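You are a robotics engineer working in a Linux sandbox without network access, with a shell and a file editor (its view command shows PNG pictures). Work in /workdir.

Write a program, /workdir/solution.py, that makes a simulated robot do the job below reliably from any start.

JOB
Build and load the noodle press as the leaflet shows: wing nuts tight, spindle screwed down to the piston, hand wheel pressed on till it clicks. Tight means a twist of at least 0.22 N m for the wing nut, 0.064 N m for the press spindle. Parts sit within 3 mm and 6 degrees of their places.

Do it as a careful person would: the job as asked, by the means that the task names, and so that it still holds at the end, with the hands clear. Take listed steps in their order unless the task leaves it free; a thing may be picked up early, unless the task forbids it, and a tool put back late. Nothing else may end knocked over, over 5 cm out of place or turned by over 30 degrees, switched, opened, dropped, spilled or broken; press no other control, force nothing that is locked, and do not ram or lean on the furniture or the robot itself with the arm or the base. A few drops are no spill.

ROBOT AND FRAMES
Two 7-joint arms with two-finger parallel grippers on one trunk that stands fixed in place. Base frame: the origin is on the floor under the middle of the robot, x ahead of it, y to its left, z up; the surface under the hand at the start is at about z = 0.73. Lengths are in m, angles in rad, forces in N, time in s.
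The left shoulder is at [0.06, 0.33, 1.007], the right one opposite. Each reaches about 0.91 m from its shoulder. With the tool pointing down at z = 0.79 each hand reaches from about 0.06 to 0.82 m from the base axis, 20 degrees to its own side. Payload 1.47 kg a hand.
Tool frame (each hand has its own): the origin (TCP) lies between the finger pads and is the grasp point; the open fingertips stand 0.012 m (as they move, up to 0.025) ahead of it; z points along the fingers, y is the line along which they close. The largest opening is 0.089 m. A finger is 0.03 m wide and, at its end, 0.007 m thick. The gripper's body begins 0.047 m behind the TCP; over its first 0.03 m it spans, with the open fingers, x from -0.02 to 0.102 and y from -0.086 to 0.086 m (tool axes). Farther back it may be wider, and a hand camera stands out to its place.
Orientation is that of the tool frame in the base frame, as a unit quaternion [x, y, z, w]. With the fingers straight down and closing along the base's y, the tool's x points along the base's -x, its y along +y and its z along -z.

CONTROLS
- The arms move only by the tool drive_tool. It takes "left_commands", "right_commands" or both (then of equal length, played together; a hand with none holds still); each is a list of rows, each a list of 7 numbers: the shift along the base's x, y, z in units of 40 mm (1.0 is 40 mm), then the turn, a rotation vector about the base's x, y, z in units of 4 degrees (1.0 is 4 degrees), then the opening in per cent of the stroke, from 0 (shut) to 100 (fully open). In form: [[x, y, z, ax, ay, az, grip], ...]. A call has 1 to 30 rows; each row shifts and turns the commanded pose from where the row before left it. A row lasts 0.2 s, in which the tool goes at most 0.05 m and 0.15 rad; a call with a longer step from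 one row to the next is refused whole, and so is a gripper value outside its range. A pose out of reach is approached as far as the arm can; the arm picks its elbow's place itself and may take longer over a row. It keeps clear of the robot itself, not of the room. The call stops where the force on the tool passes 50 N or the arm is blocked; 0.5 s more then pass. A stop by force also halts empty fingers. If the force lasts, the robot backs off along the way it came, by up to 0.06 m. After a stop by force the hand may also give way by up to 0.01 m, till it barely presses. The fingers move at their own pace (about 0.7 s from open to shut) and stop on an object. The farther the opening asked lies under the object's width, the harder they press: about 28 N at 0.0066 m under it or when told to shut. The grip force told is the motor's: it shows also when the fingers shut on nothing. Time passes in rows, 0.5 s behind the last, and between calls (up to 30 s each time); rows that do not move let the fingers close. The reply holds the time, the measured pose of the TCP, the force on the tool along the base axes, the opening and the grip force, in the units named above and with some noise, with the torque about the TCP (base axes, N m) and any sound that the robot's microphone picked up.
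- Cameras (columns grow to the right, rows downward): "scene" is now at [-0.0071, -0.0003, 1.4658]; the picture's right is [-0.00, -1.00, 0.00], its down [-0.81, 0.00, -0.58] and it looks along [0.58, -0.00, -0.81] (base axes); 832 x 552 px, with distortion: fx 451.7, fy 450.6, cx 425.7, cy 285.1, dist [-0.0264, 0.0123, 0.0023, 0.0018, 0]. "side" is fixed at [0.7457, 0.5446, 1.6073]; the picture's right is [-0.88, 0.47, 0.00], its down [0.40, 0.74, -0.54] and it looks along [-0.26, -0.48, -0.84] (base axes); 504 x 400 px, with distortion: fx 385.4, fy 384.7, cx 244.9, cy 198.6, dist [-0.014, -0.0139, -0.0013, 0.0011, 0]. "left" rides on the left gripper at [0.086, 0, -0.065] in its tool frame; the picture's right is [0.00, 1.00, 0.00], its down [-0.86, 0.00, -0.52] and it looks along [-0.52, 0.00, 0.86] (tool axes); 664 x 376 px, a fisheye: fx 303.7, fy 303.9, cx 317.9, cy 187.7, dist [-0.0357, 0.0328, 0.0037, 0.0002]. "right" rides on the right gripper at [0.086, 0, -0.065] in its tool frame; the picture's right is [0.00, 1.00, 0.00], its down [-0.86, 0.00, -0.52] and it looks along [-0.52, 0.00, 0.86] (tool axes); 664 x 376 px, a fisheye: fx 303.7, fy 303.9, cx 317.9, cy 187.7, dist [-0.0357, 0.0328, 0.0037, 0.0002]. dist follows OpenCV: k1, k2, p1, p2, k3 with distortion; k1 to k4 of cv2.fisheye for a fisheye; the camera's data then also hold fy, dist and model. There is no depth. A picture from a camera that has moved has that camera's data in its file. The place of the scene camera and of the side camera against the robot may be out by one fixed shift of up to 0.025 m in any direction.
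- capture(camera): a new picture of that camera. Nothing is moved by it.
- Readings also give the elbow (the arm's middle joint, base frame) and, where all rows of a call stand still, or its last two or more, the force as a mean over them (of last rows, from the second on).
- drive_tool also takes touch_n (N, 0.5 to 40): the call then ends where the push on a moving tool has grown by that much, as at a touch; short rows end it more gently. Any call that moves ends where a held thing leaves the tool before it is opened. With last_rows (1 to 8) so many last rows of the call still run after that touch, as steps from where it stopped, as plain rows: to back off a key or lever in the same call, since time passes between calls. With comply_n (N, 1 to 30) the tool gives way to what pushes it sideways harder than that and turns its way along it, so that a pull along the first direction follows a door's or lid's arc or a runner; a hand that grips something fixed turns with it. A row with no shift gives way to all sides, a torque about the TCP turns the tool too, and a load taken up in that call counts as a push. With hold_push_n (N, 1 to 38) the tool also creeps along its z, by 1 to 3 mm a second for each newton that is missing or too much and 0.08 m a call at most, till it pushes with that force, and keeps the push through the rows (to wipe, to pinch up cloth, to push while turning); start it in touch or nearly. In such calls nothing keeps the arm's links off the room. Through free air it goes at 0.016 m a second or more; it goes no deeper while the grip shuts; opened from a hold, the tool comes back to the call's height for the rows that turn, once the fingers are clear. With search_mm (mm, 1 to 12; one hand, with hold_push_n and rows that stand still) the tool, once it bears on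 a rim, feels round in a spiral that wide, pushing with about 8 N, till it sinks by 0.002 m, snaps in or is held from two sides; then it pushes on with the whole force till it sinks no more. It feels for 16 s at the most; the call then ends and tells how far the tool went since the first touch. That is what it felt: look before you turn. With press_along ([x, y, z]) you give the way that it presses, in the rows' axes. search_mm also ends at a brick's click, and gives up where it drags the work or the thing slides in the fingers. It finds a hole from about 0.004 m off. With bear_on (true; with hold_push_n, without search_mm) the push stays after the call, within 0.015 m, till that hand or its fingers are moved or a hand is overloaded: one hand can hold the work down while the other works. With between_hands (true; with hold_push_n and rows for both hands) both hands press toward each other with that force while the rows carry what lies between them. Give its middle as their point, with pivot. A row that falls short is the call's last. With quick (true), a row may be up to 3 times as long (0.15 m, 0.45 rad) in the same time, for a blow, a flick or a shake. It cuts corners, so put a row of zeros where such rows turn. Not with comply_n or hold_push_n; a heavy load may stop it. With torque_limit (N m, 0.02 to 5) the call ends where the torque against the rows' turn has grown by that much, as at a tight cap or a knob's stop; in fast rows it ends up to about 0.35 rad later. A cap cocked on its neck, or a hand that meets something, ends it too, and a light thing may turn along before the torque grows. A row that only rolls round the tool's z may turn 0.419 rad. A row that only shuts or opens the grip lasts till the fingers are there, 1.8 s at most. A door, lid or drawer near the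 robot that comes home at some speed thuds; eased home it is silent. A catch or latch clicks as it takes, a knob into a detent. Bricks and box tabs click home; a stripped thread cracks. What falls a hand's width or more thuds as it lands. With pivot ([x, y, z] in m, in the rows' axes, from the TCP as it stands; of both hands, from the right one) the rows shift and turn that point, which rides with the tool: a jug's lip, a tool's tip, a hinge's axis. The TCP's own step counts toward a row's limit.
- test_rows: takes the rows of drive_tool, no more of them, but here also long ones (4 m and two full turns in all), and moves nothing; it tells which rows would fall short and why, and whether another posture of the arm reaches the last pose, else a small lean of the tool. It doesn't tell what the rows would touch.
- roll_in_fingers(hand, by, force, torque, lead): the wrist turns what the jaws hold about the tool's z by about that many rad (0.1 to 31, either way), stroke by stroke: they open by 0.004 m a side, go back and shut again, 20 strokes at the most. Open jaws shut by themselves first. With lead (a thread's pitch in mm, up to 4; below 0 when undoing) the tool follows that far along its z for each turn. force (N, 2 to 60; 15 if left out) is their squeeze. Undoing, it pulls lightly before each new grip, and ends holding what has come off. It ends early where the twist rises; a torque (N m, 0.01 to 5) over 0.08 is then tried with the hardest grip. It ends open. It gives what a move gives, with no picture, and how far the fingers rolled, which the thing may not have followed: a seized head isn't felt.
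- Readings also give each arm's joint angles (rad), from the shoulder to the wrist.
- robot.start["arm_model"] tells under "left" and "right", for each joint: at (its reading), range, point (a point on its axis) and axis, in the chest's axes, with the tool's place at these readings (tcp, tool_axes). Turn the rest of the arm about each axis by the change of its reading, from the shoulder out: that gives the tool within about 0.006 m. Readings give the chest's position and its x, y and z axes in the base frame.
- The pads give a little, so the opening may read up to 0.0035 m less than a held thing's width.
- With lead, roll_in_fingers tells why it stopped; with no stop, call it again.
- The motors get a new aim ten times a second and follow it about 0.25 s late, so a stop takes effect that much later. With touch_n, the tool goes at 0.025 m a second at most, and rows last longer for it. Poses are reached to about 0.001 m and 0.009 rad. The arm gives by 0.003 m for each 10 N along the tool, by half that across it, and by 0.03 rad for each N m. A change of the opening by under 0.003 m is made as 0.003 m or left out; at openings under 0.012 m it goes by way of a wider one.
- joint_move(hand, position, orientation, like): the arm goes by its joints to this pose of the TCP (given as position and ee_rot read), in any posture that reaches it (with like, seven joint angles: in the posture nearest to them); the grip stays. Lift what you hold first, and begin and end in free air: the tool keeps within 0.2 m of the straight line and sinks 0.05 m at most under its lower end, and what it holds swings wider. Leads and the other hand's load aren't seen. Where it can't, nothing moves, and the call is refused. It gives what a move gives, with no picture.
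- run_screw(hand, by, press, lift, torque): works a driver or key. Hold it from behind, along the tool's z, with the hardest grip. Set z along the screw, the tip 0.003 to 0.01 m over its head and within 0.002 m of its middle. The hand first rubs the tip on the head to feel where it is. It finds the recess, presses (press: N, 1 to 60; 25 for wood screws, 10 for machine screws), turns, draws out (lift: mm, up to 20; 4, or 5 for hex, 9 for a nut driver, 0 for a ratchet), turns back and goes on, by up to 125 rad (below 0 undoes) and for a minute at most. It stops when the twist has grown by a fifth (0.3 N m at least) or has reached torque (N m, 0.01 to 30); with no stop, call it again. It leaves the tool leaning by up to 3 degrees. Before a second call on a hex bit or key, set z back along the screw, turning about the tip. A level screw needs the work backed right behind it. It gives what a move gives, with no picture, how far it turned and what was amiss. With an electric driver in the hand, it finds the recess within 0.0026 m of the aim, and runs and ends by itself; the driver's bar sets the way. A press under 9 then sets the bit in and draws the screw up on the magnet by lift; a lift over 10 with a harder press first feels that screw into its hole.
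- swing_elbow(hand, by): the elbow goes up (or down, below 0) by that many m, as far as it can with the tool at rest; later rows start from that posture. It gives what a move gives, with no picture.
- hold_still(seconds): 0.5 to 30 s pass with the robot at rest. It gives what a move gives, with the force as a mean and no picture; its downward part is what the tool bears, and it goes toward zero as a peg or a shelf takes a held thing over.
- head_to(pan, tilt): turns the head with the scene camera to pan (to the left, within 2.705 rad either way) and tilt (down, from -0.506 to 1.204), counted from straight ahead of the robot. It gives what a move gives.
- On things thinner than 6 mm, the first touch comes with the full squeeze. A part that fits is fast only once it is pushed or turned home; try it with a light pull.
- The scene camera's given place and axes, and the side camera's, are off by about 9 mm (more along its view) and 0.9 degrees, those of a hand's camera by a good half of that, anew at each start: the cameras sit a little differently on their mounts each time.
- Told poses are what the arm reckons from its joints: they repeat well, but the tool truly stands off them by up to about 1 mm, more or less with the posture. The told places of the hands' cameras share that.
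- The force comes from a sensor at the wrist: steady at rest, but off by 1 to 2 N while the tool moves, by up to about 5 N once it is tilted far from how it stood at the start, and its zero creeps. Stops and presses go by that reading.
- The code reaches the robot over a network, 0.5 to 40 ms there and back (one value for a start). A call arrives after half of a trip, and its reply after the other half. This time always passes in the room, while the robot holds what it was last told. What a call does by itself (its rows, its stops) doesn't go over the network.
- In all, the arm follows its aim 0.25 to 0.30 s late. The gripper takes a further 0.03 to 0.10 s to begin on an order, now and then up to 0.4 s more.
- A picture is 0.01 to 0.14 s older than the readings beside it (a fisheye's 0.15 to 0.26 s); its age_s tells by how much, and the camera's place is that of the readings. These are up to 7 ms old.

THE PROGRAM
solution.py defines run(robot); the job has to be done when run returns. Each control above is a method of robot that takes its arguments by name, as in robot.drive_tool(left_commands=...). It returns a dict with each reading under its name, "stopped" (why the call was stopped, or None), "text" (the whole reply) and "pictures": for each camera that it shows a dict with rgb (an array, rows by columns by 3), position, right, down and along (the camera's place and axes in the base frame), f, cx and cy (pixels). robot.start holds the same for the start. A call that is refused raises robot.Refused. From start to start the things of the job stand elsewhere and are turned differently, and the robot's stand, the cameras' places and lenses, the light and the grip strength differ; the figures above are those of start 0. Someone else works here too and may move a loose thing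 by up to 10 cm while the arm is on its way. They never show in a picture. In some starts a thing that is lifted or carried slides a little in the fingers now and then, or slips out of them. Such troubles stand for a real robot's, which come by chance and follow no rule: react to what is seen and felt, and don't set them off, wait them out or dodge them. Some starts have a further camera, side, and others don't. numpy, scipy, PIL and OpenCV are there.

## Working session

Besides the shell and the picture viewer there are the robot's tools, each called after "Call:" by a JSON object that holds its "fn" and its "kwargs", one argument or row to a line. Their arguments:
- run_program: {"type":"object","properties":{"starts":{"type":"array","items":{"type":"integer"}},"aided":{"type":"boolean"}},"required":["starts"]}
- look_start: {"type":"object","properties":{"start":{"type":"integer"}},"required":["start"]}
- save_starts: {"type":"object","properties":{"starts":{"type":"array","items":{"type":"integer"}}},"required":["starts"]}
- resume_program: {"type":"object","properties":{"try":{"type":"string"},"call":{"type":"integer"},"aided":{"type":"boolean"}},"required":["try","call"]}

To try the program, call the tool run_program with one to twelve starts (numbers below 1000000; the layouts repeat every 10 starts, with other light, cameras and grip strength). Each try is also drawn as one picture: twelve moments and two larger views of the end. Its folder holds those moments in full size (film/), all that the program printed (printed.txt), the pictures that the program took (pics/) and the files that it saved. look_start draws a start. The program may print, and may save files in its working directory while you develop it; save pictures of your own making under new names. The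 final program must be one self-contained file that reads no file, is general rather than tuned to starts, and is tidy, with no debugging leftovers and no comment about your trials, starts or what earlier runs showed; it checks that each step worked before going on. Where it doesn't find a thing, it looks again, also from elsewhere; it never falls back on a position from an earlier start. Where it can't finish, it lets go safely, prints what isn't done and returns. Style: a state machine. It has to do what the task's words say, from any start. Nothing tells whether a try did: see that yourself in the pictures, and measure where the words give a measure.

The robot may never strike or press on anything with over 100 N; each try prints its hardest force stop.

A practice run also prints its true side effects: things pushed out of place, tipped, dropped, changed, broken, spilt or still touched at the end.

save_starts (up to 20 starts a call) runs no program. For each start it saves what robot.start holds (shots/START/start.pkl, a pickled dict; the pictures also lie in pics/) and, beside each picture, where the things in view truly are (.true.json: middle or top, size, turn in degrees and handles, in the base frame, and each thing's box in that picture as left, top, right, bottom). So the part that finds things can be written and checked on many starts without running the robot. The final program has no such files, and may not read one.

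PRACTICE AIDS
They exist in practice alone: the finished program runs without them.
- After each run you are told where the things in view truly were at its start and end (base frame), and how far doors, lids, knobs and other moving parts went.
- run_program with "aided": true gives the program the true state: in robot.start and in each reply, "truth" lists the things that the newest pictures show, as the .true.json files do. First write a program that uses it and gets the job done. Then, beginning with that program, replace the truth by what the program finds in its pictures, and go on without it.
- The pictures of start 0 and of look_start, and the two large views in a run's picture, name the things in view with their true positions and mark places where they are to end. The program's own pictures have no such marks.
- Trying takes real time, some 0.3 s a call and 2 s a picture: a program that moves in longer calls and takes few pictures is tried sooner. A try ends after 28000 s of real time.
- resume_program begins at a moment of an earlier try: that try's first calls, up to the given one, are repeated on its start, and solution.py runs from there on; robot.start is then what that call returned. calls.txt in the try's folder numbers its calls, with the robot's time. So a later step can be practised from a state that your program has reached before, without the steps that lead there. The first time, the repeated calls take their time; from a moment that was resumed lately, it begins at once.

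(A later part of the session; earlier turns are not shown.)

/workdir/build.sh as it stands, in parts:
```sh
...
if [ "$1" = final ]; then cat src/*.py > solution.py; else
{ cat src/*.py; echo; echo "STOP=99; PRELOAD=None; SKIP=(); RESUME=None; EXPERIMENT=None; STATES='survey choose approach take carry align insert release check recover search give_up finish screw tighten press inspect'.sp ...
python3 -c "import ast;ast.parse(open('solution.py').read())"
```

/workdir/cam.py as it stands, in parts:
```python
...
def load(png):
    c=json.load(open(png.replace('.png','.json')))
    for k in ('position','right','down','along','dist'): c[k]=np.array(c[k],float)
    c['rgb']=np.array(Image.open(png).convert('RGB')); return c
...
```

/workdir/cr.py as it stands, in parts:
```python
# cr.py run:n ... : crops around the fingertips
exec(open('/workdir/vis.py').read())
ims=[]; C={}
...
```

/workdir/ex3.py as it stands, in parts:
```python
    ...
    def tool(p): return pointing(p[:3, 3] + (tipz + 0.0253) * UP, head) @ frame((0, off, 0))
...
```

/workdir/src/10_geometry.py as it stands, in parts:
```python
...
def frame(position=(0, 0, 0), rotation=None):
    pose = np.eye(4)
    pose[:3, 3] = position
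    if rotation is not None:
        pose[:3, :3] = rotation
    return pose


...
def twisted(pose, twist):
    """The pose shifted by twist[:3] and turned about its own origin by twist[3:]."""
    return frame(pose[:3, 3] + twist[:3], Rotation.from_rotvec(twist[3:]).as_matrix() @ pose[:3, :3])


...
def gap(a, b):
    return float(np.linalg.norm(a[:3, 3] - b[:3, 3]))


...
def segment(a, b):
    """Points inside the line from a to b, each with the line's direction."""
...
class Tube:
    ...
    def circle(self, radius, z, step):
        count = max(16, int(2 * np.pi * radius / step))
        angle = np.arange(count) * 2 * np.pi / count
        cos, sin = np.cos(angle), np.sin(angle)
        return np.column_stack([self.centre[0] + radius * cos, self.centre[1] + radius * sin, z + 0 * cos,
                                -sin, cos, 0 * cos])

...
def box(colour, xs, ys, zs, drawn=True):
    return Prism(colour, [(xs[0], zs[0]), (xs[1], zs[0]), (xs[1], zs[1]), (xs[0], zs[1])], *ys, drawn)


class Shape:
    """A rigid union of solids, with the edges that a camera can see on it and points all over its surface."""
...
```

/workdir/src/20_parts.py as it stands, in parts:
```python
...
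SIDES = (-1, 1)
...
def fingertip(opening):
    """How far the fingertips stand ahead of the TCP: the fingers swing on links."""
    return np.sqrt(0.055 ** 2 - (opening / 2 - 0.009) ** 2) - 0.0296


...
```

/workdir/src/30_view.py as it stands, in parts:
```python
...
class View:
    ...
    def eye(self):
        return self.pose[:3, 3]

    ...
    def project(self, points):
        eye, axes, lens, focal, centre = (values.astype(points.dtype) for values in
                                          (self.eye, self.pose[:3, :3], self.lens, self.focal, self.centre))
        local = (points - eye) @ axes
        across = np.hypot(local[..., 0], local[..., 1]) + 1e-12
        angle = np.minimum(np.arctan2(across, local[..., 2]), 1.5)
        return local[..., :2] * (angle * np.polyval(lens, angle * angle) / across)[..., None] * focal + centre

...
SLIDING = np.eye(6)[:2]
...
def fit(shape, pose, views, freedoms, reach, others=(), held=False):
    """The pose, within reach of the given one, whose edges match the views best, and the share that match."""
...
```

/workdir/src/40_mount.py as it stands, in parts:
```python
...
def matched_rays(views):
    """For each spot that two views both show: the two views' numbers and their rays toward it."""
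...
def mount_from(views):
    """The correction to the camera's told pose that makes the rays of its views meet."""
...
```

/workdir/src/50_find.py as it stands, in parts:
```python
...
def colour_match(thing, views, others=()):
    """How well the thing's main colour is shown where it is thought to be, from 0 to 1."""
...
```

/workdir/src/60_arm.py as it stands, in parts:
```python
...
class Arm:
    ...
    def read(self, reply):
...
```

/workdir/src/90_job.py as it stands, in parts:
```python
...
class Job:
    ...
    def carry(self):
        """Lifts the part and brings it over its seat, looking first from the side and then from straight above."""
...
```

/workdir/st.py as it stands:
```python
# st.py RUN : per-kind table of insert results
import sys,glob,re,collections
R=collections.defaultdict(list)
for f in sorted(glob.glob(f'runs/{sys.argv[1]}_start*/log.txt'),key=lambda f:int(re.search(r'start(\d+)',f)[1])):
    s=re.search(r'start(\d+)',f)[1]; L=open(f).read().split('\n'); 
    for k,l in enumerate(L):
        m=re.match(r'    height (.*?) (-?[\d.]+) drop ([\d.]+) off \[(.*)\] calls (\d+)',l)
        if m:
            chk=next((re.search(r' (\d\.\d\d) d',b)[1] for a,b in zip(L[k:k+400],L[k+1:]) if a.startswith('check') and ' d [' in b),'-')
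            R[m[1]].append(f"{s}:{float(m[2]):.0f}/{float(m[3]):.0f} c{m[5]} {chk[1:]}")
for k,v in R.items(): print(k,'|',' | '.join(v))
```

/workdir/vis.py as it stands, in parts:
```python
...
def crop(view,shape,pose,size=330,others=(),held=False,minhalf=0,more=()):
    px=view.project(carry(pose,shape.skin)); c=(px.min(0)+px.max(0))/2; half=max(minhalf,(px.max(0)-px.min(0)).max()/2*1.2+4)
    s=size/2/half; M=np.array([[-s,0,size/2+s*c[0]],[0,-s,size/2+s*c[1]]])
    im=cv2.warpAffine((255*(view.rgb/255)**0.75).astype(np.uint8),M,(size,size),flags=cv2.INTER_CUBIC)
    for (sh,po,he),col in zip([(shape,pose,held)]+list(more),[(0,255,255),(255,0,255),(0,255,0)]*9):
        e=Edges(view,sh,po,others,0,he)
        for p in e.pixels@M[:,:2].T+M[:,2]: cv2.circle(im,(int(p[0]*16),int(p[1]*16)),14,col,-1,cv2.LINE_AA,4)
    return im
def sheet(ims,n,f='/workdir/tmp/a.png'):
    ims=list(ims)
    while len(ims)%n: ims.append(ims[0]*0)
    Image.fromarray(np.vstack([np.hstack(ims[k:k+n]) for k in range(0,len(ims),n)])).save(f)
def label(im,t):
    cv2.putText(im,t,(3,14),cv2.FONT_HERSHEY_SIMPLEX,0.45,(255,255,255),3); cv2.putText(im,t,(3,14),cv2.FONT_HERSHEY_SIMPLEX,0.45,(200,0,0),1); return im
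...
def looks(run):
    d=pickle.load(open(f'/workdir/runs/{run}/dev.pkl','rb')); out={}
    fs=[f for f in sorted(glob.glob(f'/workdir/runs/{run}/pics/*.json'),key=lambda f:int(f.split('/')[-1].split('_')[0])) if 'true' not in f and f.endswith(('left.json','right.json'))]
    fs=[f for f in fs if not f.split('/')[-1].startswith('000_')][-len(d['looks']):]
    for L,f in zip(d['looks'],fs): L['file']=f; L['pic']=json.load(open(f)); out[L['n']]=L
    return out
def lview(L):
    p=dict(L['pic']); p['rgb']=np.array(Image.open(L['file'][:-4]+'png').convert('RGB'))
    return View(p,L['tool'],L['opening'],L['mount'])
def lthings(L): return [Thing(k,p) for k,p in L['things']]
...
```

View /workdir/tmp/a.png

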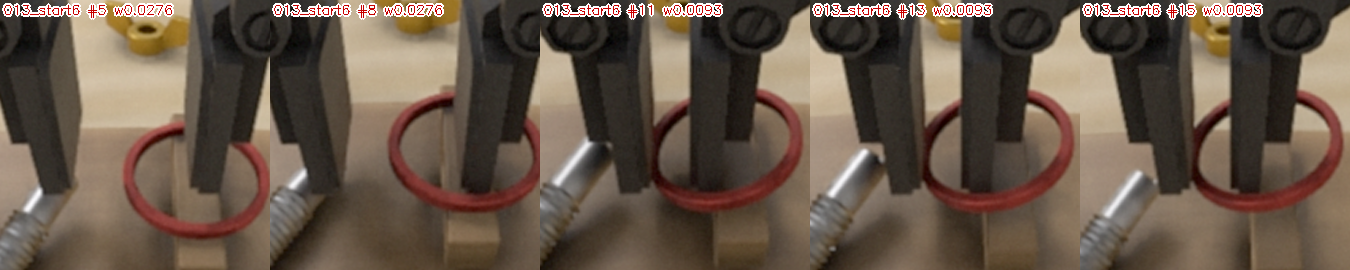

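```bash
cd /workdir; export OMP_NUM_THREADS=1 OPENBLAS_NUM_THREADS=1; cat > t13.py <<'E'
exec(open('/workdir/vis.py').read())
np.set_printoptions(precision=2, suppress=True, linewidth=200)
class Pads:
    radius=0.03
    def __init__(s,w):
        tip=fingertip(w); s.e=np.vstack([segment(a,b) for y in (-w/2,w/2) for a,b in (((-0.015,y,tip),(0.015,y,tip)),((-0.015,y,tip),(-0.015,y,tip-0.03)))])
    def edges(s,eye): return s.e
    def hides(s,pose,p,eye): return np.zeros(len(p),bool)
def off(v):
    v.open_sky=np.ones_like(v.open_sky)
    p,sc=fit(Pads(v.opening),v.tool,[v],np.eye(6)[:3],0.0015)
    return (np.linalg.inv(v.tool)@p)[:3,3]*1e3,sc,p
ims=[]
for k in range(10):
    Ls=looks(f'011_start{k}'); d=pickle.load(open(f'runs/011_start{k}/dev.pkl','rb'))['snaps'][0]
    for i,arm in enumerate(('left','right')):
        R=[];R2=[]
        for L in Ls.values():
            if L['arm']!=arm or L['held'] is not None: continue
            if L['state']=='survey' and len(R)<10: L['mount']=d['mounts'][i]; v=lview(L); o,sc,p=off(v); R.append([*o,sc])
            elif L['state']=='approach' and len(R2)<6: v=lview(L); o,sc,p=off(v); R2.append([L['opening']*1e3,*o,sc])
        R=np.array(R); print(k,arm,np.median(R,0),R.std(0),'|',np.median(R2,0), np.std(R2,0))
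    if k<2:
        im=cv2.resize((255*(v.rgb/255)**0.6).astype(np.uint8),None,fx=2,fy=2,interpolation=cv2.INTER_CUBIC)
        for q in (v.project(carry(p,Pads(v.opening).e[:,:3]))+0.5)*2-0.5: cv2.circle(im,(int(q[0]*16),int(q[1]*16)),16,(255,0,255),-1,cv2.LINE_AA,4)
        ims.append(np.ascontiguousarray(im[::-1,::-1][0:500]))
sheet(ims,1)
E
python3 t13.py
```

```text
0 left [ 0.21  0.65 -2.38  0.86] [0.33 0.32 0.14 0.05] | [50.1   1.12  0.36 -2.69  0.92] [16.15  0.23  0.25  0.29  0.  ]
0 right [ 0.13  0.71 -1.51  0.82] [0.4  0.28 0.1  0.04] | [67.25 -0.22  0.46 -1.2   0.92] [14.53  0.15  0.27  0.15  0.04]
1 left [ 0.7   0.4  -2.43  0.87] [0.37 0.39 0.09 0.03] | [37.15  1.44  0.74 -2.9   0.9 ] [9.55 0.17 0.02 0.01 0.01]
1 right [ 0.48  0.52 -1.53  0.83] [0.36 0.41 0.17 0.07] | [73.9   0.93  0.52 -1.33  0.91] [11.72  0.24  0.25  0.21  0.03]
2 left [ 0.58  0.85 -2.81  0.83] [0.31 0.28 0.17 0.02] | [54.2   0.92  0.68 -3.03  0.91] [14.18  0.31  0.19  0.2   0.02]
2 right [ 0.23  0.3  -1.82  0.83] [0.39 0.27 0.2  0.05] | [67.4  -0.25 -0.06 -1.79  0.82] [17.76  0.21  0.34  0.45  0.1 ]
3 left [ 0.66  0.55 -1.88  0.87] [0.16 0.29 0.2  0.05] | [60.2   0.5   0.77 -1.82  0.92] [19.16  0.14  0.22  0.14  0.07]
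3 right [ 0.43  0.45 -1.35  0.87] [0.46 0.44 0.21 0.06] | nan nan
4 left [ 0.5   0.54 -2.36  0.87] [0.26 0.32 0.11 0.04] | [54.1   0.73  0.74 -2.38  0.92] [15.66  0.39  0.1   0.37  0.01]
4 right [ 0.07  0.58 -1.36  0.82] [0.51 0.38 0.26 0.04] | [73.6   0.14  0.95 -1.11  0.82] [13.54  0.54  0.6   0.23  0.1 ]
5 left [ 0.59  0.72 -2.33  0.85] [0.34 0.31 0.14 0.05] | [50.35  0.67  0.48 -2.2   0.91] [12.79  0.19  0.16  0.24  0.03]
5 right [ 0.61  0.57 -1.69  0.84] [0.74 0.6  0.35 0.05] | [73.6  -0.08  0.49 -1.9   0.89] [17.9   0.19  0.47  0.32  0.08]
6 left [ 0.69  0.59 -1.85  0.86] [0.31 0.25 0.15 0.05] | [57.6   0.55  0.6  -2.11  0.88] [17.71  0.39  0.19  0.33  0.05]
6 right [ 0.45  0.76 -1.43  0.8 ] [0.52 0.3  0.2  0.06] | [61.5   0.7   0.87 -1.08  0.85] [11.98  0.41  0.37  0.27  0.05]
7 left [ 0.68  0.44 -2.87  0.86] [0.33 0.27 0.14 0.05] | [46.3   0.73  0.42 -3.24  0.92] [16.63  0.24  0.3   0.35  0.02]
7 right [ 0.17  0.37 -1.59  0.85] [0.45 0.42 0.14 0.04] | [73.85  0.51  0.96 -1.77  0.91] [5.69 0.5  0.34 0.35 0.01]
8 left [ 0.85  0.51 -3.01  0.85] [0.35 0.25 0.16 0.04] | [37.4   1.05  0.2  -3.57  0.89] [20.39  0.83  0.16  0.56  0.11]
8 right [ 0.24  0.47 -1.06  0.84] [0.71 0.44 0.27 0.03] | [67.4  -0.09 -0.03 -1.05  0.91] [13.09  0.62  0.35  0.13  0.02]
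9 left [ 0.7   0.76 -2.79  0.85] [0.26 0.38 0.11 0.05] | [54.4   0.41  0.65 -2.68  0.91] [18.16  0.37  0.4   0.37  0.03]
9 right [ 0.06  0.53 -1.59  0.84] [0.43 0.6  0.19 0.04] | [62.    0.21  0.79 -1.2   0.86] [10.28  0.55  0.35  0.36  0.03]
numpy/_core/fromnumeric.py:3860: RuntimeWarning: Mean of empty slice.
  return _methods._mean(a, axis=axis, dtype=dtype,
numpy/_core/_methods.py:144: RuntimeWarning: invalid value encountered in scalar divide
  ret = ret.dtype.type(ret / rcount)
numpy/_core/_methods.py:222: RuntimeWarning: Degrees of freedom <= 0 for slice
  ret = _var(a, axis=axis, dtype=dtype, out=out, ddof=ddof,
numpy/_core/_methods.py:180: RuntimeWarning: invalid value encountered in divide
  arrmean = um.true_divide(arrmean, div, out=arrmean,
numpy/_core/_methods.py:214: RuntimeWarning: invalid value encountered in scalar divide
  ret = ret.dtype.type(ret / rcount)
```

View /workdir/tmp/a.png

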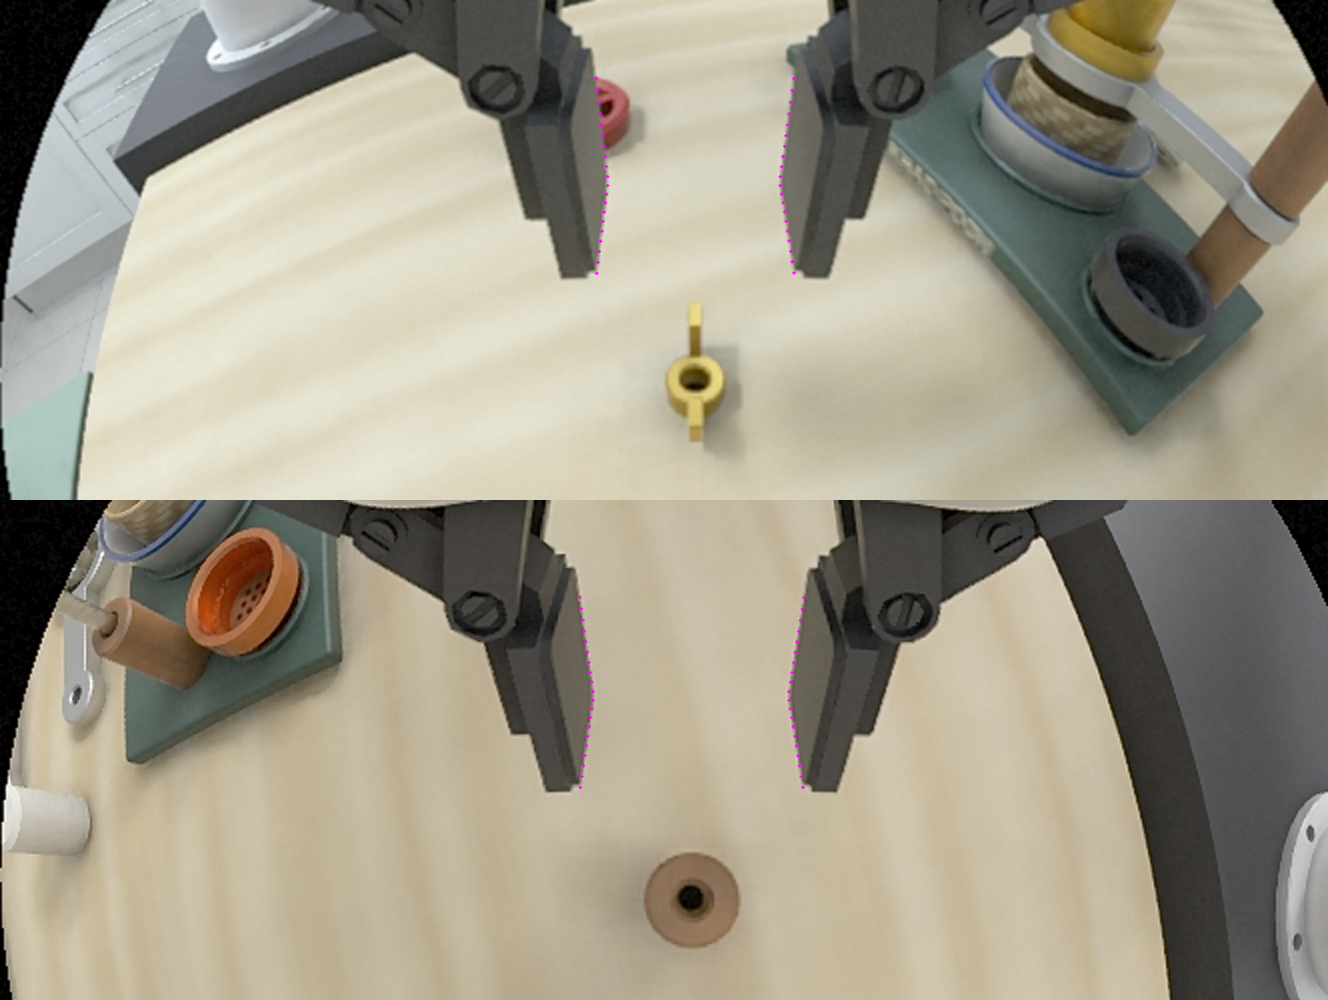

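```bash
cd /workdir; export OMP_NUM_THREADS=1 OPENBLAS_NUM_THREADS=1; cat > t14.py <<'E'
exec(open('/workdir/vis.py').read())
np.set_printoptions(precision=2, suppress=True, linewidth=200)
for k in (0,1,4):
    Ls=looks(f'011_start{k}')
    for arm in ('left','right'):
        for st in (('survey',),('approach','take','carry','release')):
            R=[]
            for L in Ls.values():
                if L['arm']==arm and L['state'] in st:
                    p=L['pic']; told=frame(p['position'],Rotation.from_matrix(np.column_stack([p['right'],p['down'],p['along']])).as_matrix())
                    R.append(np.linalg.inv(L['tool'])@told)
            R=np.array(R); m=frame(R[:,:3,3].mean(0),Rotation.from_matrix(R[:,:3,:3]).mean().as_matrix())
            D=R@np.linalg.inv(m)
            print(k,arm,st[0],len(R),m[:3,3]*1e3,Rotation.from_matrix(m[:3,:3]).as_rotvec(degrees=True),D[:,:3,3].std(0)*1e3,Rotation.from_matrix(D[:,:3,:3]).as_rotvec().std(0)*1e3)
print(p)
E
python3 t14.py; python3 st.py 011 | cut -c1-250 | head -40
```

```text
0 left survey 60 [ 86.35   0.02 -65.09] [-24.39 -24.41  87.52] [0.41 0.29 0.22] [1.31 1.45 0.76]
0 left approach 50 [ 86.49  -0.23 -65.06] [-24.32 -24.37  87.54] [0.24 0.21 0.21] [1.32 0.99 0.96]
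0 right survey 60 [ 86.32  -0.01 -64.41] [-24.41 -24.4   87.52] [0.42 0.31 0.15] [1.07 1.57 0.82]
0 right approach 30 [ 86.09  -0.26 -64.32] [-24.4  -24.33  87.53] [0.31 0.32 0.16] [1.17 1.21 0.83]
1 left survey 60 [ 86.37  -0.03 -65.  ] [-24.39 -24.4   87.62] [0.32 0.39 0.15] [0.99 0.91 0.83]
1 left approach 10 [ 86.37   0.28 -65.05] [-24.44 -24.38  87.62] [0.26 0.18 0.14] [0.79 1.17 0.57]
1 right survey 60 [ 85.84   0.02 -63.65] [-24.41 -24.41  87.62] [0.3  0.43 0.17] [0.93 1.07 0.9 ]
1 right approach 28 [ 86.16  -0.36 -63.73] [-24.42 -24.36  87.62] [0.28 0.26 0.15] [0.86 0.85 0.61]
4 left survey 40 [ 86.42   0.01 -65.1 ] [-24.41 -24.4   87.55] [0.3  0.32 0.15] [0.95 1.08 0.84]
4 left approach 27 [ 86.55   0.41 -65.1 ] [-24.36 -24.4   87.54] [0.21 0.23 0.17] [0.87 0.72 0.66]
4 right survey 40 [ 86.2    0.03 -64.24] [-24.41 -24.4   87.53] [0.5  0.43 0.25] [0.76 0.91 0.72]
4 right approach 49 [ 86.72   0.13 -64.26] [-24.38 -24.37  87.53] [0.3  0.44 0.17] [0.73 0.9  0.66]
{'position': [0.5412, -0.0638, 0.9679], 'right': [0.4774, -0.8787, 0.0004], 'down': [-0.7524, -0.4086, 0.5167], 'along': [-0.4538, -0.247, -0.8562], 'f': 303.7, 'cx': 317.9, 'cy': 187.7, 'fy': 303.9, 'dist': [-0.0357, 0.0328, 0.0037, 0.0002], 'model': 'fisheye', 'age_s': 0.162}
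bowl | 0:-1/0 c2 .66 | 1:-0/0 c2 .63 | 2:1/0 c2 .55 | 3:1/0 c2 .49 | 4:0/0 c2 .72 | 5:1/0 c2 .73 | 6:-2/0 c2 .68 | 7:-0/0 c2 .68 | 8:3/0 c2 .78 | 8:1/0 c8 .70 | 9:-0/0 c2 .66
copper die | 0:-0/0 c8 .72 | 1:0/0 c6 .68 | 2:0/0 c4 .69 | 3:0/0 c2 .69 | 4:-0/0 c2 .75 | 5:2/0 c14 .72 | 6:-0/0 c2 .68 | 7:2/0 c2 .70 | 8:0/0 c10 .74 | 9:0/0 c6 .68
black die | 0:-0/0 c6 .50 | 1:-0/0 c10 .56 | 2:-0/0 c10 .55 | 3:0/0 c2 .49 | 4:0/0 c2 .63 | 5:0/0 c4 .50 | 6:1/0 c2 .54 | 7:0/0 c12 .56 | 8:0/0 c4 .62 | 9:-0/0 c12 .59
sieve | 0:1/0 c2 .75 | 1:2/0 c2 .61 | 1:2/0 c2 .75 | 2:1/0 c2 .70 | 3:2/0 c2 .74 | 4:1/0 c2 .71 | 5:1/0 c2 .72 | 6:2/0 c2 .74 | 7:1/0 c2 .72 | 8:1/0 c2 .69 | 9:1/0 c2 .77
short pillar | 0:3/3 c11 .00 | 0:3/3 c7 .00 | 1:18/18 c5 .42 | 1:17/18 c5 .63 | 2:2/3 c5 .00 | 2:17/18 c5 .32 | 3:2/3 c5 .00 | 3:2/3 c5 .00 | 4:1/3 c5 .59 | 4:141/18 c3 .14 | 5:66/3 c5 .62 | 5:2/3 c5 .44 | 6:157/18 c8 .35 | 6:18/18 c17 .00 | 7:5/6 c5
yoke | 0:93/0 c23 .75 | 2:-0/0 c4 .59 | 4:-0/0 c4 .62 | 5:-0/0 c4 .63 | 6:-0/0 c4 .61 | 7:0/0 c4 .61 | 8:-2/0 c4 .62 | 9:0/0 c10 .60
brass die | 0:3/3 c3 .70 | 2:3/3 c3 .63 | 4:3/3 c3 .73 | 5:4/3 c3 .71 | 6:3/3 c3 .71 | 7:3/3 c3 .73 | 8:3/3 c3 .71 | 9:3/3 c3 .73
seal | 0:16/14 c26 .00 | 2:16/14 c20 .00 | 4:16/14 c2 .00 | 5:14/14 c2 .00 | 6:15/14 c14 .00 | 6:14/14 c2 .00 | 7:14/14 c2 .00 | 8:16/14 c26 .00 | 9:16/14 c2 .00
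barrel | 0:-3/0 c3 .43 | 2:-4/0 c3  | 4:-3/0 c3 .40 | 5:-2/0 c3 .40 | 6:-3/0 c3 .44 | 7:-3/0 c3 .40 | 9:-3/0 c3 .41
dough | 0:40/40 c4 .38 | 5:41/40 c4  | 6:40/40 c4 .81 | 7:40/40 c4 .75 | 9:40/40 c4 .73
piston | 0:10/10 c2 .40 | 6:10/10 c2 .53 | 7:11/10 c2 .56 | 9:10/10 c2 .64
long pillar | 0:6/6 c6 .71 | 0:6/6 c4 .68 | 6:6/6 c4 .72 | 6:7/6 c11 .61 | 7:6/6 c4 .72 | 9:7/6 c4 .68 | 9:6/6 c4 .63
bridge | 0:-2/0 c4 .02 | 9:-1/0 c6 .58
wing nut | 0:-2/0 c3 .23
```

```bash
cd /workdir; export OMP_NUM_THREADS=1 OPENBLAS_NUM_THREADS=1; cat > t15.py <<'E'
exec(open('/workdir/t13.py').read().split('ims=[]')[0])
def resid(views,mount):
    first, second, fr, sr = matched_rays(views); poses=np.array([v.told for v in views])@mount
    a = np.einsum("nij,nj->ni", poses[first, :3, :3], fr); b = np.einsum("nij,nj->ni", poses[second, :3, :3], sr)
    bt = poses[second, :3, 3] - poses[first, :3, 3]; sp = np.sqrt((np.cross(a, bt) ** 2 + np.cross(b, bt) ** 2).sum(1))
    r=np.abs(303*(np.cross(a, b) * bt).sum(1) / sp); return np.median(r[r<2.5]),(r<1).sum()
for k in (0,1,4,5,7):
    Ls=looks(f'011_start{k}')
    for arm in ('left','right'):
        V=[lview(L) for L in Ls.values() if L['arm']==arm and L['state']=='survey'][:10]
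        out=[]
        nominal=np.linalg.inv(V[0].tool)@V[0].told; told=[v.told for v in V]
        for mode in 'told','read','mixed':
            for v,t in zip(V,told):
                if mode=='read': v.told=v.tool@nominal
                if mode=='mixed': v.told=frame(v.tool[:3,3],(t@np.linalg.inv(nominal))[:3,:3])@nominal
            m=mount_from(V)
            for v in V: v.pose=v.told@m
            r=resid(V,m); sky=[v.open_sky for v in V]; O=np.array([off(v)[0] for v in V])
            for v,s in zip(V,sky): v.open_sky=s
            out.append(f'{mode} {r[0]:.3f} {r[1]} {np.median(O,0)} {O.std(0)}')
        print(k,arm,*out)
E
python3 t15.py
```

```text
0 left told 0.241 1670 [ 0.21  0.65 -2.38] [0.33 0.32 0.14] read 0.304 1658 [ 0.46  0.77 -3.94] [0.06 0.05 1.61] mixed 0.243 1673 [ 0.45  0.57 -2.79] [0.06 0.05 0.05]
0 right told 0.201 1704 [ 0.13  0.71 -1.51] [0.4  0.28 0.1 ] read 0.209 1693 [-0.23  0.95 -0.68] [0.08 0.03 0.04] mixed 0.190 1699 [ 0.29  0.71 -1.21] [0.08 0.04 0.05]
1 left told 0.256 1071 [ 0.7   0.4  -2.43] [0.37 0.39 0.09] read 0.276 1078 [ 0.88  0.25 -2.  ] [0.03 0.02 0.03] mixed 0.277 1074 [ 0.62  0.31 -2.09] [0.03 0.02 0.03]
1 right told 0.231 1393 [ 0.48  0.52 -1.53] [0.36 0.41 0.17] read 0.264 1395 [ 0.66  0.6  -1.82] [0.06 0.04 0.09] mixed 0.268 1399 [ 0.54  0.52 -1.52] [0.05 0.04 0.07]
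4 left told 0.223 1298 [ 0.5   0.54 -2.36] [0.26 0.32 0.11] read 0.280 1275 [ 0.16  0.96 -1.48] [0.05 0.04 0.03] mixed 0.222 1291 [ 0.24  0.7  -2.3 ] [0.06 0.05 0.03]
4 right told 0.235 1896 [ 0.07  0.58 -1.36] [0.51 0.38 0.26] read 0.266 1881 [ 0.27  0.58 -1.22] [0.1  0.04 0.06] mixed 0.233 1896 [ 0.13  0.38 -1.42] [0.11 0.04 0.06]
5 left told 0.213 2057 [ 0.59  0.72 -2.33] [0.34 0.31 0.14] read 0.230 2050 [ 0.68  0.16 -2.46] [0.09 0.04 0.04] mixed 0.214 2063 [ 0.65  0.74 -2.29] [0.1  0.06 0.04]
5 right told 0.276 1039 [ 0.61  0.57 -1.69] [0.74 0.6  0.35] read 0.268 1042 [ 0.3   0.48 -1.83] [0.06 0.02 0.06] mixed 0.245 1043 [ 0.55  0.59 -2.02] [0.05 0.04 0.05]
7 left told 0.199 1818 [ 0.68  0.44 -2.87] [0.33 0.27 0.14] read 0.242 1810 [ 0.3   0.5  -2.52] [0.03 0.02 0.03] mixed 0.201 1821 [ 0.43  0.6  -2.03] [0.03 0.04 0.03]
7 right told 0.214 1188 [ 0.17  0.37 -1.59] [0.45 0.42 0.14] read 0.267 1186 [ 0.32  0.61 -1.74] [0.04 0.02 0.03] mixed 0.224 1188 [ 0.45  0.54 -2.27] [0.04 0.03 0.03]
```

```bash
cd /workdir; cat lg.py | head -20; python3 lg.py 011_start4 5 | cut -c1-170 | tail -14; echo; python3 lg.py 011_start6 4 | cut -c1-170 | grep -A14 "^insert" | head -20;  python3 lg.py 011_start0 6 | cut -c1-170 | grep -A30 "^insert" | head -30
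```

```text
# lg.py RUN STEP [from] [count]: compact log of one step
import sys,re
L=open(f'runs/{sys.argv[1]}/log.txt').read().split('\n'); on=False; out=[]
for l in L:
    m=re.match(r'\w+ \[(\d+)\]',l)
    if m: on=m[1]==sys.argv[2]
    if on and 'capture' not in l:
        l=re.sub(r'stopped in row (\d+) \(\w+ hand\): the force on the tool.*',r'TOUCH\1',l); l=re.sub(r'\w+ hand out of reach, approached as far as the arm can: row \d+','SHORT',l)
        l=l.replace("{'touch_n': ",'{').replace(', ',' ').replace('0.','.').replace('  ',' ')
        out.append(l[:230])
a=sys.argv[3] if len(sys.argv)>3 else ''
k=next((i for i,l in enumerate(out) if l.startswith(a)),0) if not a.isdigit() else int(a)
print('\n'.join(out[k:k+int(sys.argv[4]) if len(sys.argv)>4 else None]))
align [5] short pillar #176
  fit base .70 d [-.21 -.02 . ] rot [ .  .  -.08] at [.4637 -.0936 .73]
  fit rod .32 d [-.52 .07 . ] rot [. . .] at [.3678 -.1036 .73]
  inhand short pillar .64 d [-1.28 .56 1.89] rot [ .  -.44 -. ] seat [.3683 -.1037 .744]
insert [5] short pillar #176
 #177 t406 l n5 [.3685 -.091 .9524] F [.52 -.8 -.97] T [.04 .05 -.04] w .0244 27.8 q7 -.077 
 #178 t409 l n14 {3.5} [.369 -.0908 .9409] F [.5 -.7 -.8] T [.05 .07 -.06] w .0244 27.0 q7 -.066 
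 #179 t411 l n30 {6.0} [.3692 -.0909 .9242] F [.4 -.7 -1.1] T [.03 .05 -.04] w .0244 27.8 q7 -.059 TOUCH7
  height short pillar 14.8 drop 18.0 off [-.38 -.33] calls 3
release [5] short pillar #179
 #180 t412 l n3 [.3693 -.0909 .9242] F [.49 -.78 -.86] T [.03 .06 -.05] w .0333 .1 q7 -.059 heard: thud
 #181 t415 l n10 [.3704 -.0652 .9669] F [.39 -.78 -.8] T [.05 .04 -.04] w .0333 .0 q7 -.117 
check [5] short pillar #182
  fit short pillar .14 d [-.08 .18 . ] rot [. . .] at [.3679 -.1039 .744]

insert [4] short pillar #131
 #132 t304 l n5 [.5751 .0789 .9488] F [.33 .05 -.24] T [-.05 .03 .03] w .024 28.1 q7 .581 
 #133 t307 l n14 {3.5} [.5762 .0789 .9413] F [2.7 .2 .5] T [-.02 -.12 .04] w .024 27.8 q7 .583 TOUCH13
 #134 t308 l n4 [.5753 .0799 .9486] F [-.09 .14 -.39] T [-.04 .0 .02] w .024 27.6 q7 .581 
 #135 t311 l n13 {3.5} [.5764 .0797 .9413] F [1.1 -.4 .2] T [-.03 -.05 .03] w .024 27.8 q7 .579 TOUCH10
 #136 t313 l n4 [.5763 .079 .9486] F [-.3 .08 -.37] T [-.03 -.04 .03] w .024 27.4 q7 .585 
 #137 t316 l n13 {3.5} [.5773 .0792 .9388] F [2.7 .0 -1.4] T [-.03 -.04 .03] w .024 28.0 q7 .581 TOUCH12
 #138 t317 l n4 [.5763 .0779 .9502] F [-.3 -.06 -.56] T [.02 -.05 .04] w .024 27.6 q7 .588 
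 #139 t320 l n14 {3.5} [.5774 .0786 .9369] F [.9 .5 .2] T [-.03 .02 .04] w .024 27.9 q7 .578 TOUCH14
  height short pillar 157.2 drop 18.0 off [ 2.34 -.29] calls 8
release [4] short pillar #139
 #140 t322 l n3 [.5775 .0785 .938] F [.36 .07 -.13] T [-.02 .0 .04] w .0339 .1 q7 .579 heard: thud
 #141 t324 l n10 [.5554 .0724 .9821] F [-.14 .1 -.5] T [.0 -.06 .03] w .0339 .0 q7 .625 
check [4] short pillar #142
  fit short pillar .35 d [-2.28 .68 . ] rot [. . .] at [.5873 .0821 .744]
insert [6] yoke #188
 #189 t422 r n5 [.5091 .0455 .9403] F [-.64 -.53 -1.6] T [.09 -.21 -.01] w .0207 28.2 q7 .195 
 #190 t425 r n13 {3.5} [.5091 .0457 .9332] F [-.7 -.5 -1.0] T [.06 -.18 .0] w .0207 27.7 q7 .194 TOUCH11
 #191 t426 r n4 [.5084 .0448 .9403] F [-.71 -.44 -1.66] T [.04 -.19 .0] w .0207 28.2 q7 .188 
 #192 t429 r n13 {3.5} [.5088 .0452 .9333] F [-1.3 -.1 .7] T [-.01 -.26 -.01] w .0207 27.2 q7 .187 TOUCH11
 #193 t430 r n4 [.5074 .0451 .9404] F [-.7 -.39 -1.75] T [.05 -.16 .0] w .0207 27.6 q7 .194 
 #194 t433 r n14 {3.5} [.5075 .0462 .9334] F [-.5 -.4 .4] T [.07 -.24 .01] w .0207 27.8 q7 .199 TOUCH11
 #195 t435 r n4 [.5081 .0461 .9403] F [-.83 -.42 -1.55] T [.05 -.21 .01] w .0207 27.8 q7 .201 
 #196 t437 r n13 {3.5} [.5091 .0459 .9333] F [-1.4 -.4 .3] T [.06 -.26 .0] w .0207 27.7 q7 .197 TOUCH11
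 #197 t439 r n4 [.5071 .0449 .9402] F [-.62 -.52 -1.62] T [.08 -.15 -.01] w .0207 28.1 q7 .206 
 #198 t441 r n13 {3.5} [.5077 .0453 .9336] F [-.4 -.6 -.2] T [.09 -.26 .01] w .0207 28.1 q7 .202 TOUCH10
 #199 t442 r n4 [.5082 .0462 .9398] F [-.74 -.28 -1.59] T [.02 -.21 .0] w .0207 27.3 q7 .202 
 #200 t445 r n13 {3.5} [.5085 .0465 .9333] F [-1.5 -.8 .4] T [.08 -.27 .0] w .0207 27.7 q7 .204 TOUCH11
 #201 t446 r n4 [.5079 .044 .9401] F [-.57 -.55 -1.74] T [.06 -.16 .0] w .0207 28.2 q7 .201 
 #202 t449 r n13 {3.5} [.5082 .0444 .9332] F [-1.0 -.5 -.3] T [.04 -.2 -.01] w .0207 28.0 q7 .197 TOUCH10
 #203 t450 r n4 [.5065 .0445 .9399] F [-.77 -.5 -1.68] T [.06 -.16 .01] w .0207 27.8 q7 .216 
 #204 t453 r n13 {3.5} [.5061 .045 .9323] F [-1.6 -.7 -.1] T [.09 -.22 .01] w .0207 27.8 q7 .215 TOUCH12
 #205 t455 r n4 [.507 .0436 .9403] F [-.66 -.7 -1.57] T [.11 -.16 .01] w .0207 28.1 q7 .204 
 #206 t458 r n13 {3.5} [.5064 .0439 .9327] F [-3.2 -.1 -.5] T [.13 -.21 .03] w .0207 27.9 q7 .201 TOUCH11
 #207 t459 r n4 [.5051 .0444 .9407] F [-.87 -.64 -1.66] T [.11 -.18 -.01] w .0207 27.8 q7 .216 
 #208 t462 r n14 {3.5} [.5055 .045 .9315] F [-1.6 -.5 -.4] T [.06 -.18 .07] w .0207 28.1 q7 .215 TOUCH13
 #209 t463 r n4 [.5046 .0455 .9407] F [-.93 -.45 -1.73] T [.04 -.18 .0] w .0207 28.2 q7 .222 
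 #210 t467 r n14 {3.5} [.5049 .0451 .9289] F [-1.2 -.6 -1.5] T [.02 -.18 .06] w .0207 28.1 q7 .211 
 #211 t468 r n27 {6.0} [.5049 .0452 .9143] F [-1.0 -1.0 -1.9] T [.09 -.18 .05] w .0207 28.0 q7 .206 TOUCH6
  height yoke 92.9 drop .0 off [-3.99 -.3 ] calls 23
release [6] yoke #211
 #212 t470 r n3 [.5049 .0452 .9143] F [-.9 -.57 -.48] T [.08 -.12 -.01] w .0304 .1 q7 .204 
 #213 t472 r n10 [.5049 .0453 .9639] F [-.81 -.5 -.17] T [.05 -.13 .01] w .0304 .1 q7 .244 
check [6] yoke #214
  fit yoke .75 d [-.41 -.21 . ] rot [ .  .  -.28] at [.4569 .0437 .794]
```

```bash
cd /workdir; export OMP_NUM_THREADS=1 OPENBLAS_NUM_THREADS=1; python3 lg.py 011_start9 14 | cut -c1-190 | head -30; for k in 0 2 4 5 6 7 8 9; do grep -A22 "PLAN yoke" runs/011_start$k/log.txt | grep -e PLAN -e "w 0.02[0-9]* 2" | sed -e 's/.*\] w/w/' -e 's/ q7.*//' | cut -c1-110 | tr '\n' ' '; echo; done
```

```text
choose [14] bridge #799
 PLAN bridge direct True right cost 3.1 (2.0 .9 .1) w .021 lean -0 tip [-63.  .  5.] drop .0 | sw12 r72 s.618 | sw12 r62 s.468 cpu 1.5
approach [14] bridge #799
 #800 t1706 l n28 [.2996 .5004 1.0999] F [-.03 -.2 -.53] T [.11 .02 .05] w .0341 .1 q7 1.129 
 #801 t1713 r n30 [.7456 -.0866 .8283] F [.0 1.9 -.8] T [-.29 .0 -.06] w .0425 .1 q7 -.82 
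 #802 t1714 r n2 [.7454 -.0865 .8283] F [.0 1.88 -.96] T [-.26 .0 -.05] w .0425 .0 q7 -.82 
  fit bridge .56 d [.22 .36 . ] rot [ .  .  -.03] at [.7632 -.0228 .73]
take [14] bridge #803
 #804 t1715 r n5 [.7505 -.0867 .8042] F [.04 2.02 -.8] T [-.29 .04 -.06] w .0428 .2 q7 -.826 
 #805 t1718 r n11 {3.5} [.7608 -.0867 .7598] F [.0 2.0 -1.0] T [-.29 -.02 -.05] w .0425 .0 q7 -.848 
 #806 t1719 r n4 [.7608 -.0866 .76] F [.0 1.96 -.85] T [-.29 -.03 -.05] w .0425 .1 q7 -.848 
  fit bridge .37 d [ .64 -.53 . ] rot [. . .1] at [.7638 -.0234 .73]
 #808 t1721 r n3 [.7607 -.0868 .7602] F [.06 1.95 -.72] T [-.27 .04 -.06] w .022 27.8 q7 -.855 
carry [14] bridge #808
 #809 t1723 r n8 [.7604 -.0866 .7947] F [-.3 1.75 -2.79] T [-.4 -.05 -.05] w .022 27.4 q7 -.864 
 #810 t1727 r n16 [.5746 -.1137 .9847] F [-.4 1.97 -2.56] T [-.42 -.01 -.06] w .022 27.9 q7 -.604 
 #812 t1729 r n8 [.5746 -.0838 .9691] F [.0 2.14 -2.88] T [-.41 -.04 -.05] w .022 28.2 q7 -.552 
align [14] bridge #813
  fit base .85 d [1.35 .38 . ] rot [.  .  .11] at [.5685 -.0197 .73]
  fit rod .00 d [. . .] rot [. . .] at [.5814 .0753 .73]
  fit rod .00 d [. . .] rot [. . .] at [.5816 -.1147 .73]
  inhand bridge .46 d [ .05 -.86 .41] rot [ .  .28 -. ] seat [.5815 -.0197 .876]
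insert [14] bridge #813
 #814 t1731 r n5 [.5771 -.0829 .9435] F [-.13 1.95 -2.62] T [-.39 -.04 -.05] w .022 28.0 q7 -.527 
 #815 t1734 r n14 {3.5} [.5774 -.0832 .9341] F [-.3 1.9 -2.6] T [-.39 -.04 -.05] w .022 28.3 q7 -.518 TOUCH14
 #816 t1736 r n4 [.5759 -.0828 .943] F [-.12 2.09 -2.56] T [-.41 -.02 -.06] w .022 27.8 q7 -.525 
 #817 t1739 r n13 {3.5} [.5767 -.0833 .9309] F [-.3 1.8 -2.5] T [-.38 -.04 -.05] w .022 28.4 q7 -.513 
 #818 t1740 r n7 {6.0} [.5769 -.0831 .9103] F [-.1 1.9 -3.0] T [-.39 -.02 -.05] w .022 27.3 q7 -.492 
 #819 t1743 r n9 {5.0} [.5767 -.0832 .9058] F [-.2 2.0 -1.0] T [-.33 .0 -.05] w .022 27.7 q7 -.487 TOUCH9
  height bridge -.6 drop .0 off [-.28 -.2 ] calls 6
  PLAN yoke direct True right cost 1.3 (1.1 0.1 0.2) w 0.021 lean -0 tip [47.  0.  2.] drop 0.0 | sw0 r-111 s0 w 0.0207 28.1 w 0.0207 27.9 w 0.0207 28.1 w 0.0207 27.2 
  PLAN yoke direct True right cost 1.5 (1.1 0.3 0.1) w 0.021 lean -0 tip [47.  0.  2.] drop 0.0 | sw0 r-111 s0 w 0.0212 28.0 w 0.0212 28.3 w 0.0212 28.2 w 0.0212 27.7 w 0.0208 28.0 
  PLAN yoke direct True right cost 1.3 (1.1 0.0 0.1) w 0.021 lean -0 tip [47.  0.  2.] drop 0.0 | sw0 r-108 s0 w 0.0208 27.9 w 0.0208 27.7 w 0.0208 28.0 w 0.0208 27.7 
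  PLAN yoke direct True left cost 1.4 (1.1 0.1 0.2) w 0.021 lean -0 tip [47.  0.  2.] drop 0.0 | sw0 r113 s0.6 w 0.0208 27.8 w 0.0208 28.1 w 0.0208 28.0 w 0.0208 27.4 
  PLAN yoke direct True right cost 1.4 (1.1 0.1 0.2) w 0.021 lean -0 tip [47.  0.  2.] drop 0.0 | sw0 r-111 s0 w 0.0213 28.3 w 0.0213 28.0 w 0.0213 27.8 w 0.0207 28.0 w 0.0207 27.7 
  PLAN yoke direct True left cost 1.3 (1.1 0.1 0.1) w 0.021 lean -0 tip [47.  0.  2.] drop 0.0 | sw0 r108 s0.5 w 0.0209 27.6 w 0.0209 28.1 w 0.0209 27.8 w 0.0209 27.5 w 0.0209 28.3 
  PLAN yoke direct True right cost 1.2 (1.1 0.0 0.1) w 0.021 lean -0 tip [47.  0.  2.] drop 0.0 | sw0 r57 s0.6 w 0.0211 27.5 w 0.0211 28.6 w 0.0209 27.8 w 0.0209 28.2 
  PLAN yoke direct True right cost 1.5 (1.1 0.2 0.2) w 0.021 lean -0 tip [47.  0.  2.] drop 0.0 | sw0 r-115 s0 w 0.0211 27.7 w 0.0211 27.8 w 0.0208 27.8 w 0.0208 27.5 w 0.0208 28.1 
```

```bash
cd /workdir; export OMP_NUM_THREADS=1 OPENBLAS_NUM_THREADS=1; cat > t16.py <<'E'
exec(open('/workdir/vis.py').read())
ims=[]
for k in (0,2,3,4,6,7):
    Ls=looks(f'011_start{k}')
    for L in Ls.values():
        if L['state']=='release' and L['kind'] in sys.argv[1].split(','):
            T=lthings(L); v=lview(L); th=min([t for t in T if t.kind==L['kind']],key=lambda t:gap(t.pose,v.tool))
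            others=[o for o in T if o is not th and o.kind!='leaflet']
            pose,sc=fit(th.shape,th.pose,[v],SLIDING,0.003,[(o.shape,o.pose) for o in others]); cm=colour_match(th,[v],others)
            ims.append(label(crop(v,th.shape,pose,220,[(o.shape,o.pose) for o in others]),f'{k} {L["n"]} {sc:.2f} c{cm:.2f}'))
sheet(ims[:18],6)
E
python3 t16.py "short pillar,barrel"
```

```text
(no output)
```

View /workdir/tmp/a.png

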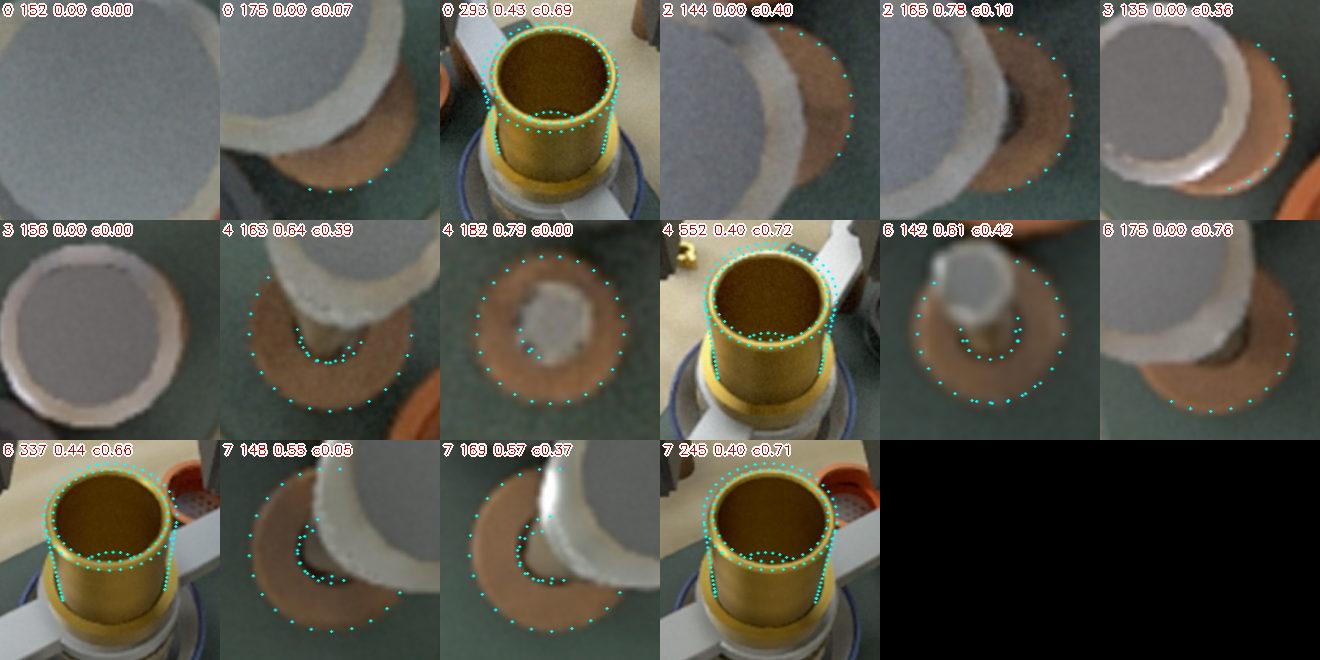

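```bash
cd /workdir; export OMP_NUM_THREADS=1 OPENBLAS_NUM_THREADS=1
cat > t15.py <<'E'
exec(open('/workdir/vis.py').read())
np.set_printoptions(precision=2, suppress=True, linewidth=200)
def pads(w):
    tip=fingertip(w); return Shape(*[box('dark',(-0.015,0.015),(s*w/2,s*(w/2+0.002)),(tip-0.039,tip-0.0015)) for s in SIDES])
def off(V):
    O=[]
    for v in V[:4]:
        p,sc=fit(pads(v.opening),v.tool,[v],np.eye(6)[:3],0.0015,held=True); O.append([*(np.linalg.inv(v.tool)@p)[:3,3]*1e3,sc])
    return np.median(O,0)
for k in (0,1,4,5,7):
    Ls=looks(f'011_start{k}')
    for arm in ('left','right'):
        V=[lview(L) for L in Ls.values() if L['arm']==arm and L['state']=='survey'][:10]
        nominal=np.linalg.inv(V[0].tool)@V[0].told
        for v in V: v.told=frame(v.tool[:3,3],(v.told@np.linalg.inv(nominal))[:3,:3])@nominal
        out=[]
        for dc in (0,-0.5,0.5):
            for v in V: v.centre=v.centre+dc
            first, second, fr, sr = matched_rays(V); told=np.array([v.told for v in V])
            def misses(m):
                poses=told@m
                a = np.einsum("nij,nj->ni", poses[first, :3, :3], fr); b = np.einsum("nij,nj->ni", poses[second, :3, :3], sr)
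                bt = poses[second, :3, 3] - poses[first, :3, 3]; sp = np.sqrt((np.cross(a, bt) ** 2 + np.cross(b, bt) ** 2).sum(1))
                return 303*(np.cross(a, b) * bt).sum(1) / sp
            m=mount_from(V)
            for v in V: v.pose=v.told@m
            r=np.abs(misses(m)); kept=r<2.5; o=off(V)
            s=f'dc{dc} {np.median(r[kept]):.3f} {o}'
            if dc==0:
                m2=np.linalg.inv(nominal)@frame(-o[:3]/1e3)@nominal@m
                P=np.linalg.inv(nominal@m2)@frame((0,0,0))
                f=lambda x:m2@P@twisted(np.eye(4),np.r_[0,0,0,x])@np.linalg.inv(P)
                x=least_squares(lambda x:misses(f(x))[kept],np.zeros(3),loss='cauchy',f_scale=0.5,x_scale=1e-3).x
                s+=f' shifted {np.median(np.abs(misses(m2))[kept]):.3f} re {np.median(np.abs(misses(f(x)))[kept]):.3f} {x*1e3}'
            for v in V: v.centre=v.centre-dc
            out.append(s)
        print(k,arm,*out)
E
python3 t15.py
```

```text
0 left dc0 0.243 [ 0.46  0.65 -1.16  0.51] shifted 0.411 re 0.265 [-1.42  1.19 -1.08] dc-0.5 0.241 [ 0.5   0.55 -1.07  0.51] dc0.5 0.241 [ 0.83  0.74 -1.17  0.5 ]
0 right dc0 0.190 [-0.37  0.67  0.55  0.64] shifted 0.370 re 0.239 [-1.4  -1.07 -1.21] dc-0.5 0.190 [-0.1   0.54  0.41  0.61] dc0.5 0.195 [-0.65  0.77  0.59  0.57]
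1 left dc0 0.277 [ 0.05  0.33 -0.4   0.57] shifted 0.322 re 0.283 [-0.64  0.02 -0.73] dc-0.5 0.279 [ 0.16  0.25 -0.35  0.58] dc0.5 0.279 [-0.06  0.41 -0.44  0.57]
1 right dc0 0.268 [-0.  0.  0.  0.] shifted 0.268 re 0.268 [ 0. -0. -0.] dc-0.5 0.270 [-0.  0.  0.  0.] dc0.5 0.273 [-0.  0.  0.  0.]
4 left dc0 0.222 [ 1.2   0.95 -0.86  0.49] shifted 0.664 re 0.315 [-2.37  3.71 -0.81] dc-0.5 0.229 [ 1.11  0.77 -0.7   0.51] dc0.5 0.223 [ 1.09  1.28 -1.2   0.43]
4 right dc0 0.233 [-0.49  0.4   0.28  0.62] shifted 0.345 re 0.250 [-1.05 -1.61 -0.44] dc-0.5 0.230 [-0.27  0.28  0.18  0.61] dc0.5 0.230 [-0.84  0.48  0.47  0.61]
5 left dc0 0.214 [ 0.46  0.72 -0.57  0.47] shifted 0.452 re 0.259 [-1.53  1.42 -1.2 ] dc-0.5 0.216 [ 0.6   0.67 -0.6   0.47] dc0.5 0.212 [ 0.36  0.8  -0.59  0.47]
5 right dc0 0.245 [-0.06  0.55 -0.26  0.61] shifted 0.368 re 0.282 [-1.06 -0.23 -1.1 ] dc-0.5 0.239 [ 0.14  0.49 -0.33  0.63] dc0.5 0.247 [-0.27  0.63 -0.19  0.63]
7 left dc0 0.201 [ 0.92  0.48 -0.16  0.48] shifted 0.457 re 0.235 [-1.51  3.15 -0.08] dc-0.5 0.203 [ 0.97  0.45 -0.19  0.5 ] dc0.5 0.209 [ 0.92  0.66 -0.25  0.48]
7 right dc0 0.224 [-0.1   0.52 -0.54  0.6 ] shifted 0.345 re 0.249 [-1.11 -0.61 -0.94] dc-0.5 0.222 [ 0.06  0.42 -0.67  0.62] dc0.5 0.224 [-0.39  0.56 -0.4   0.67]
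```

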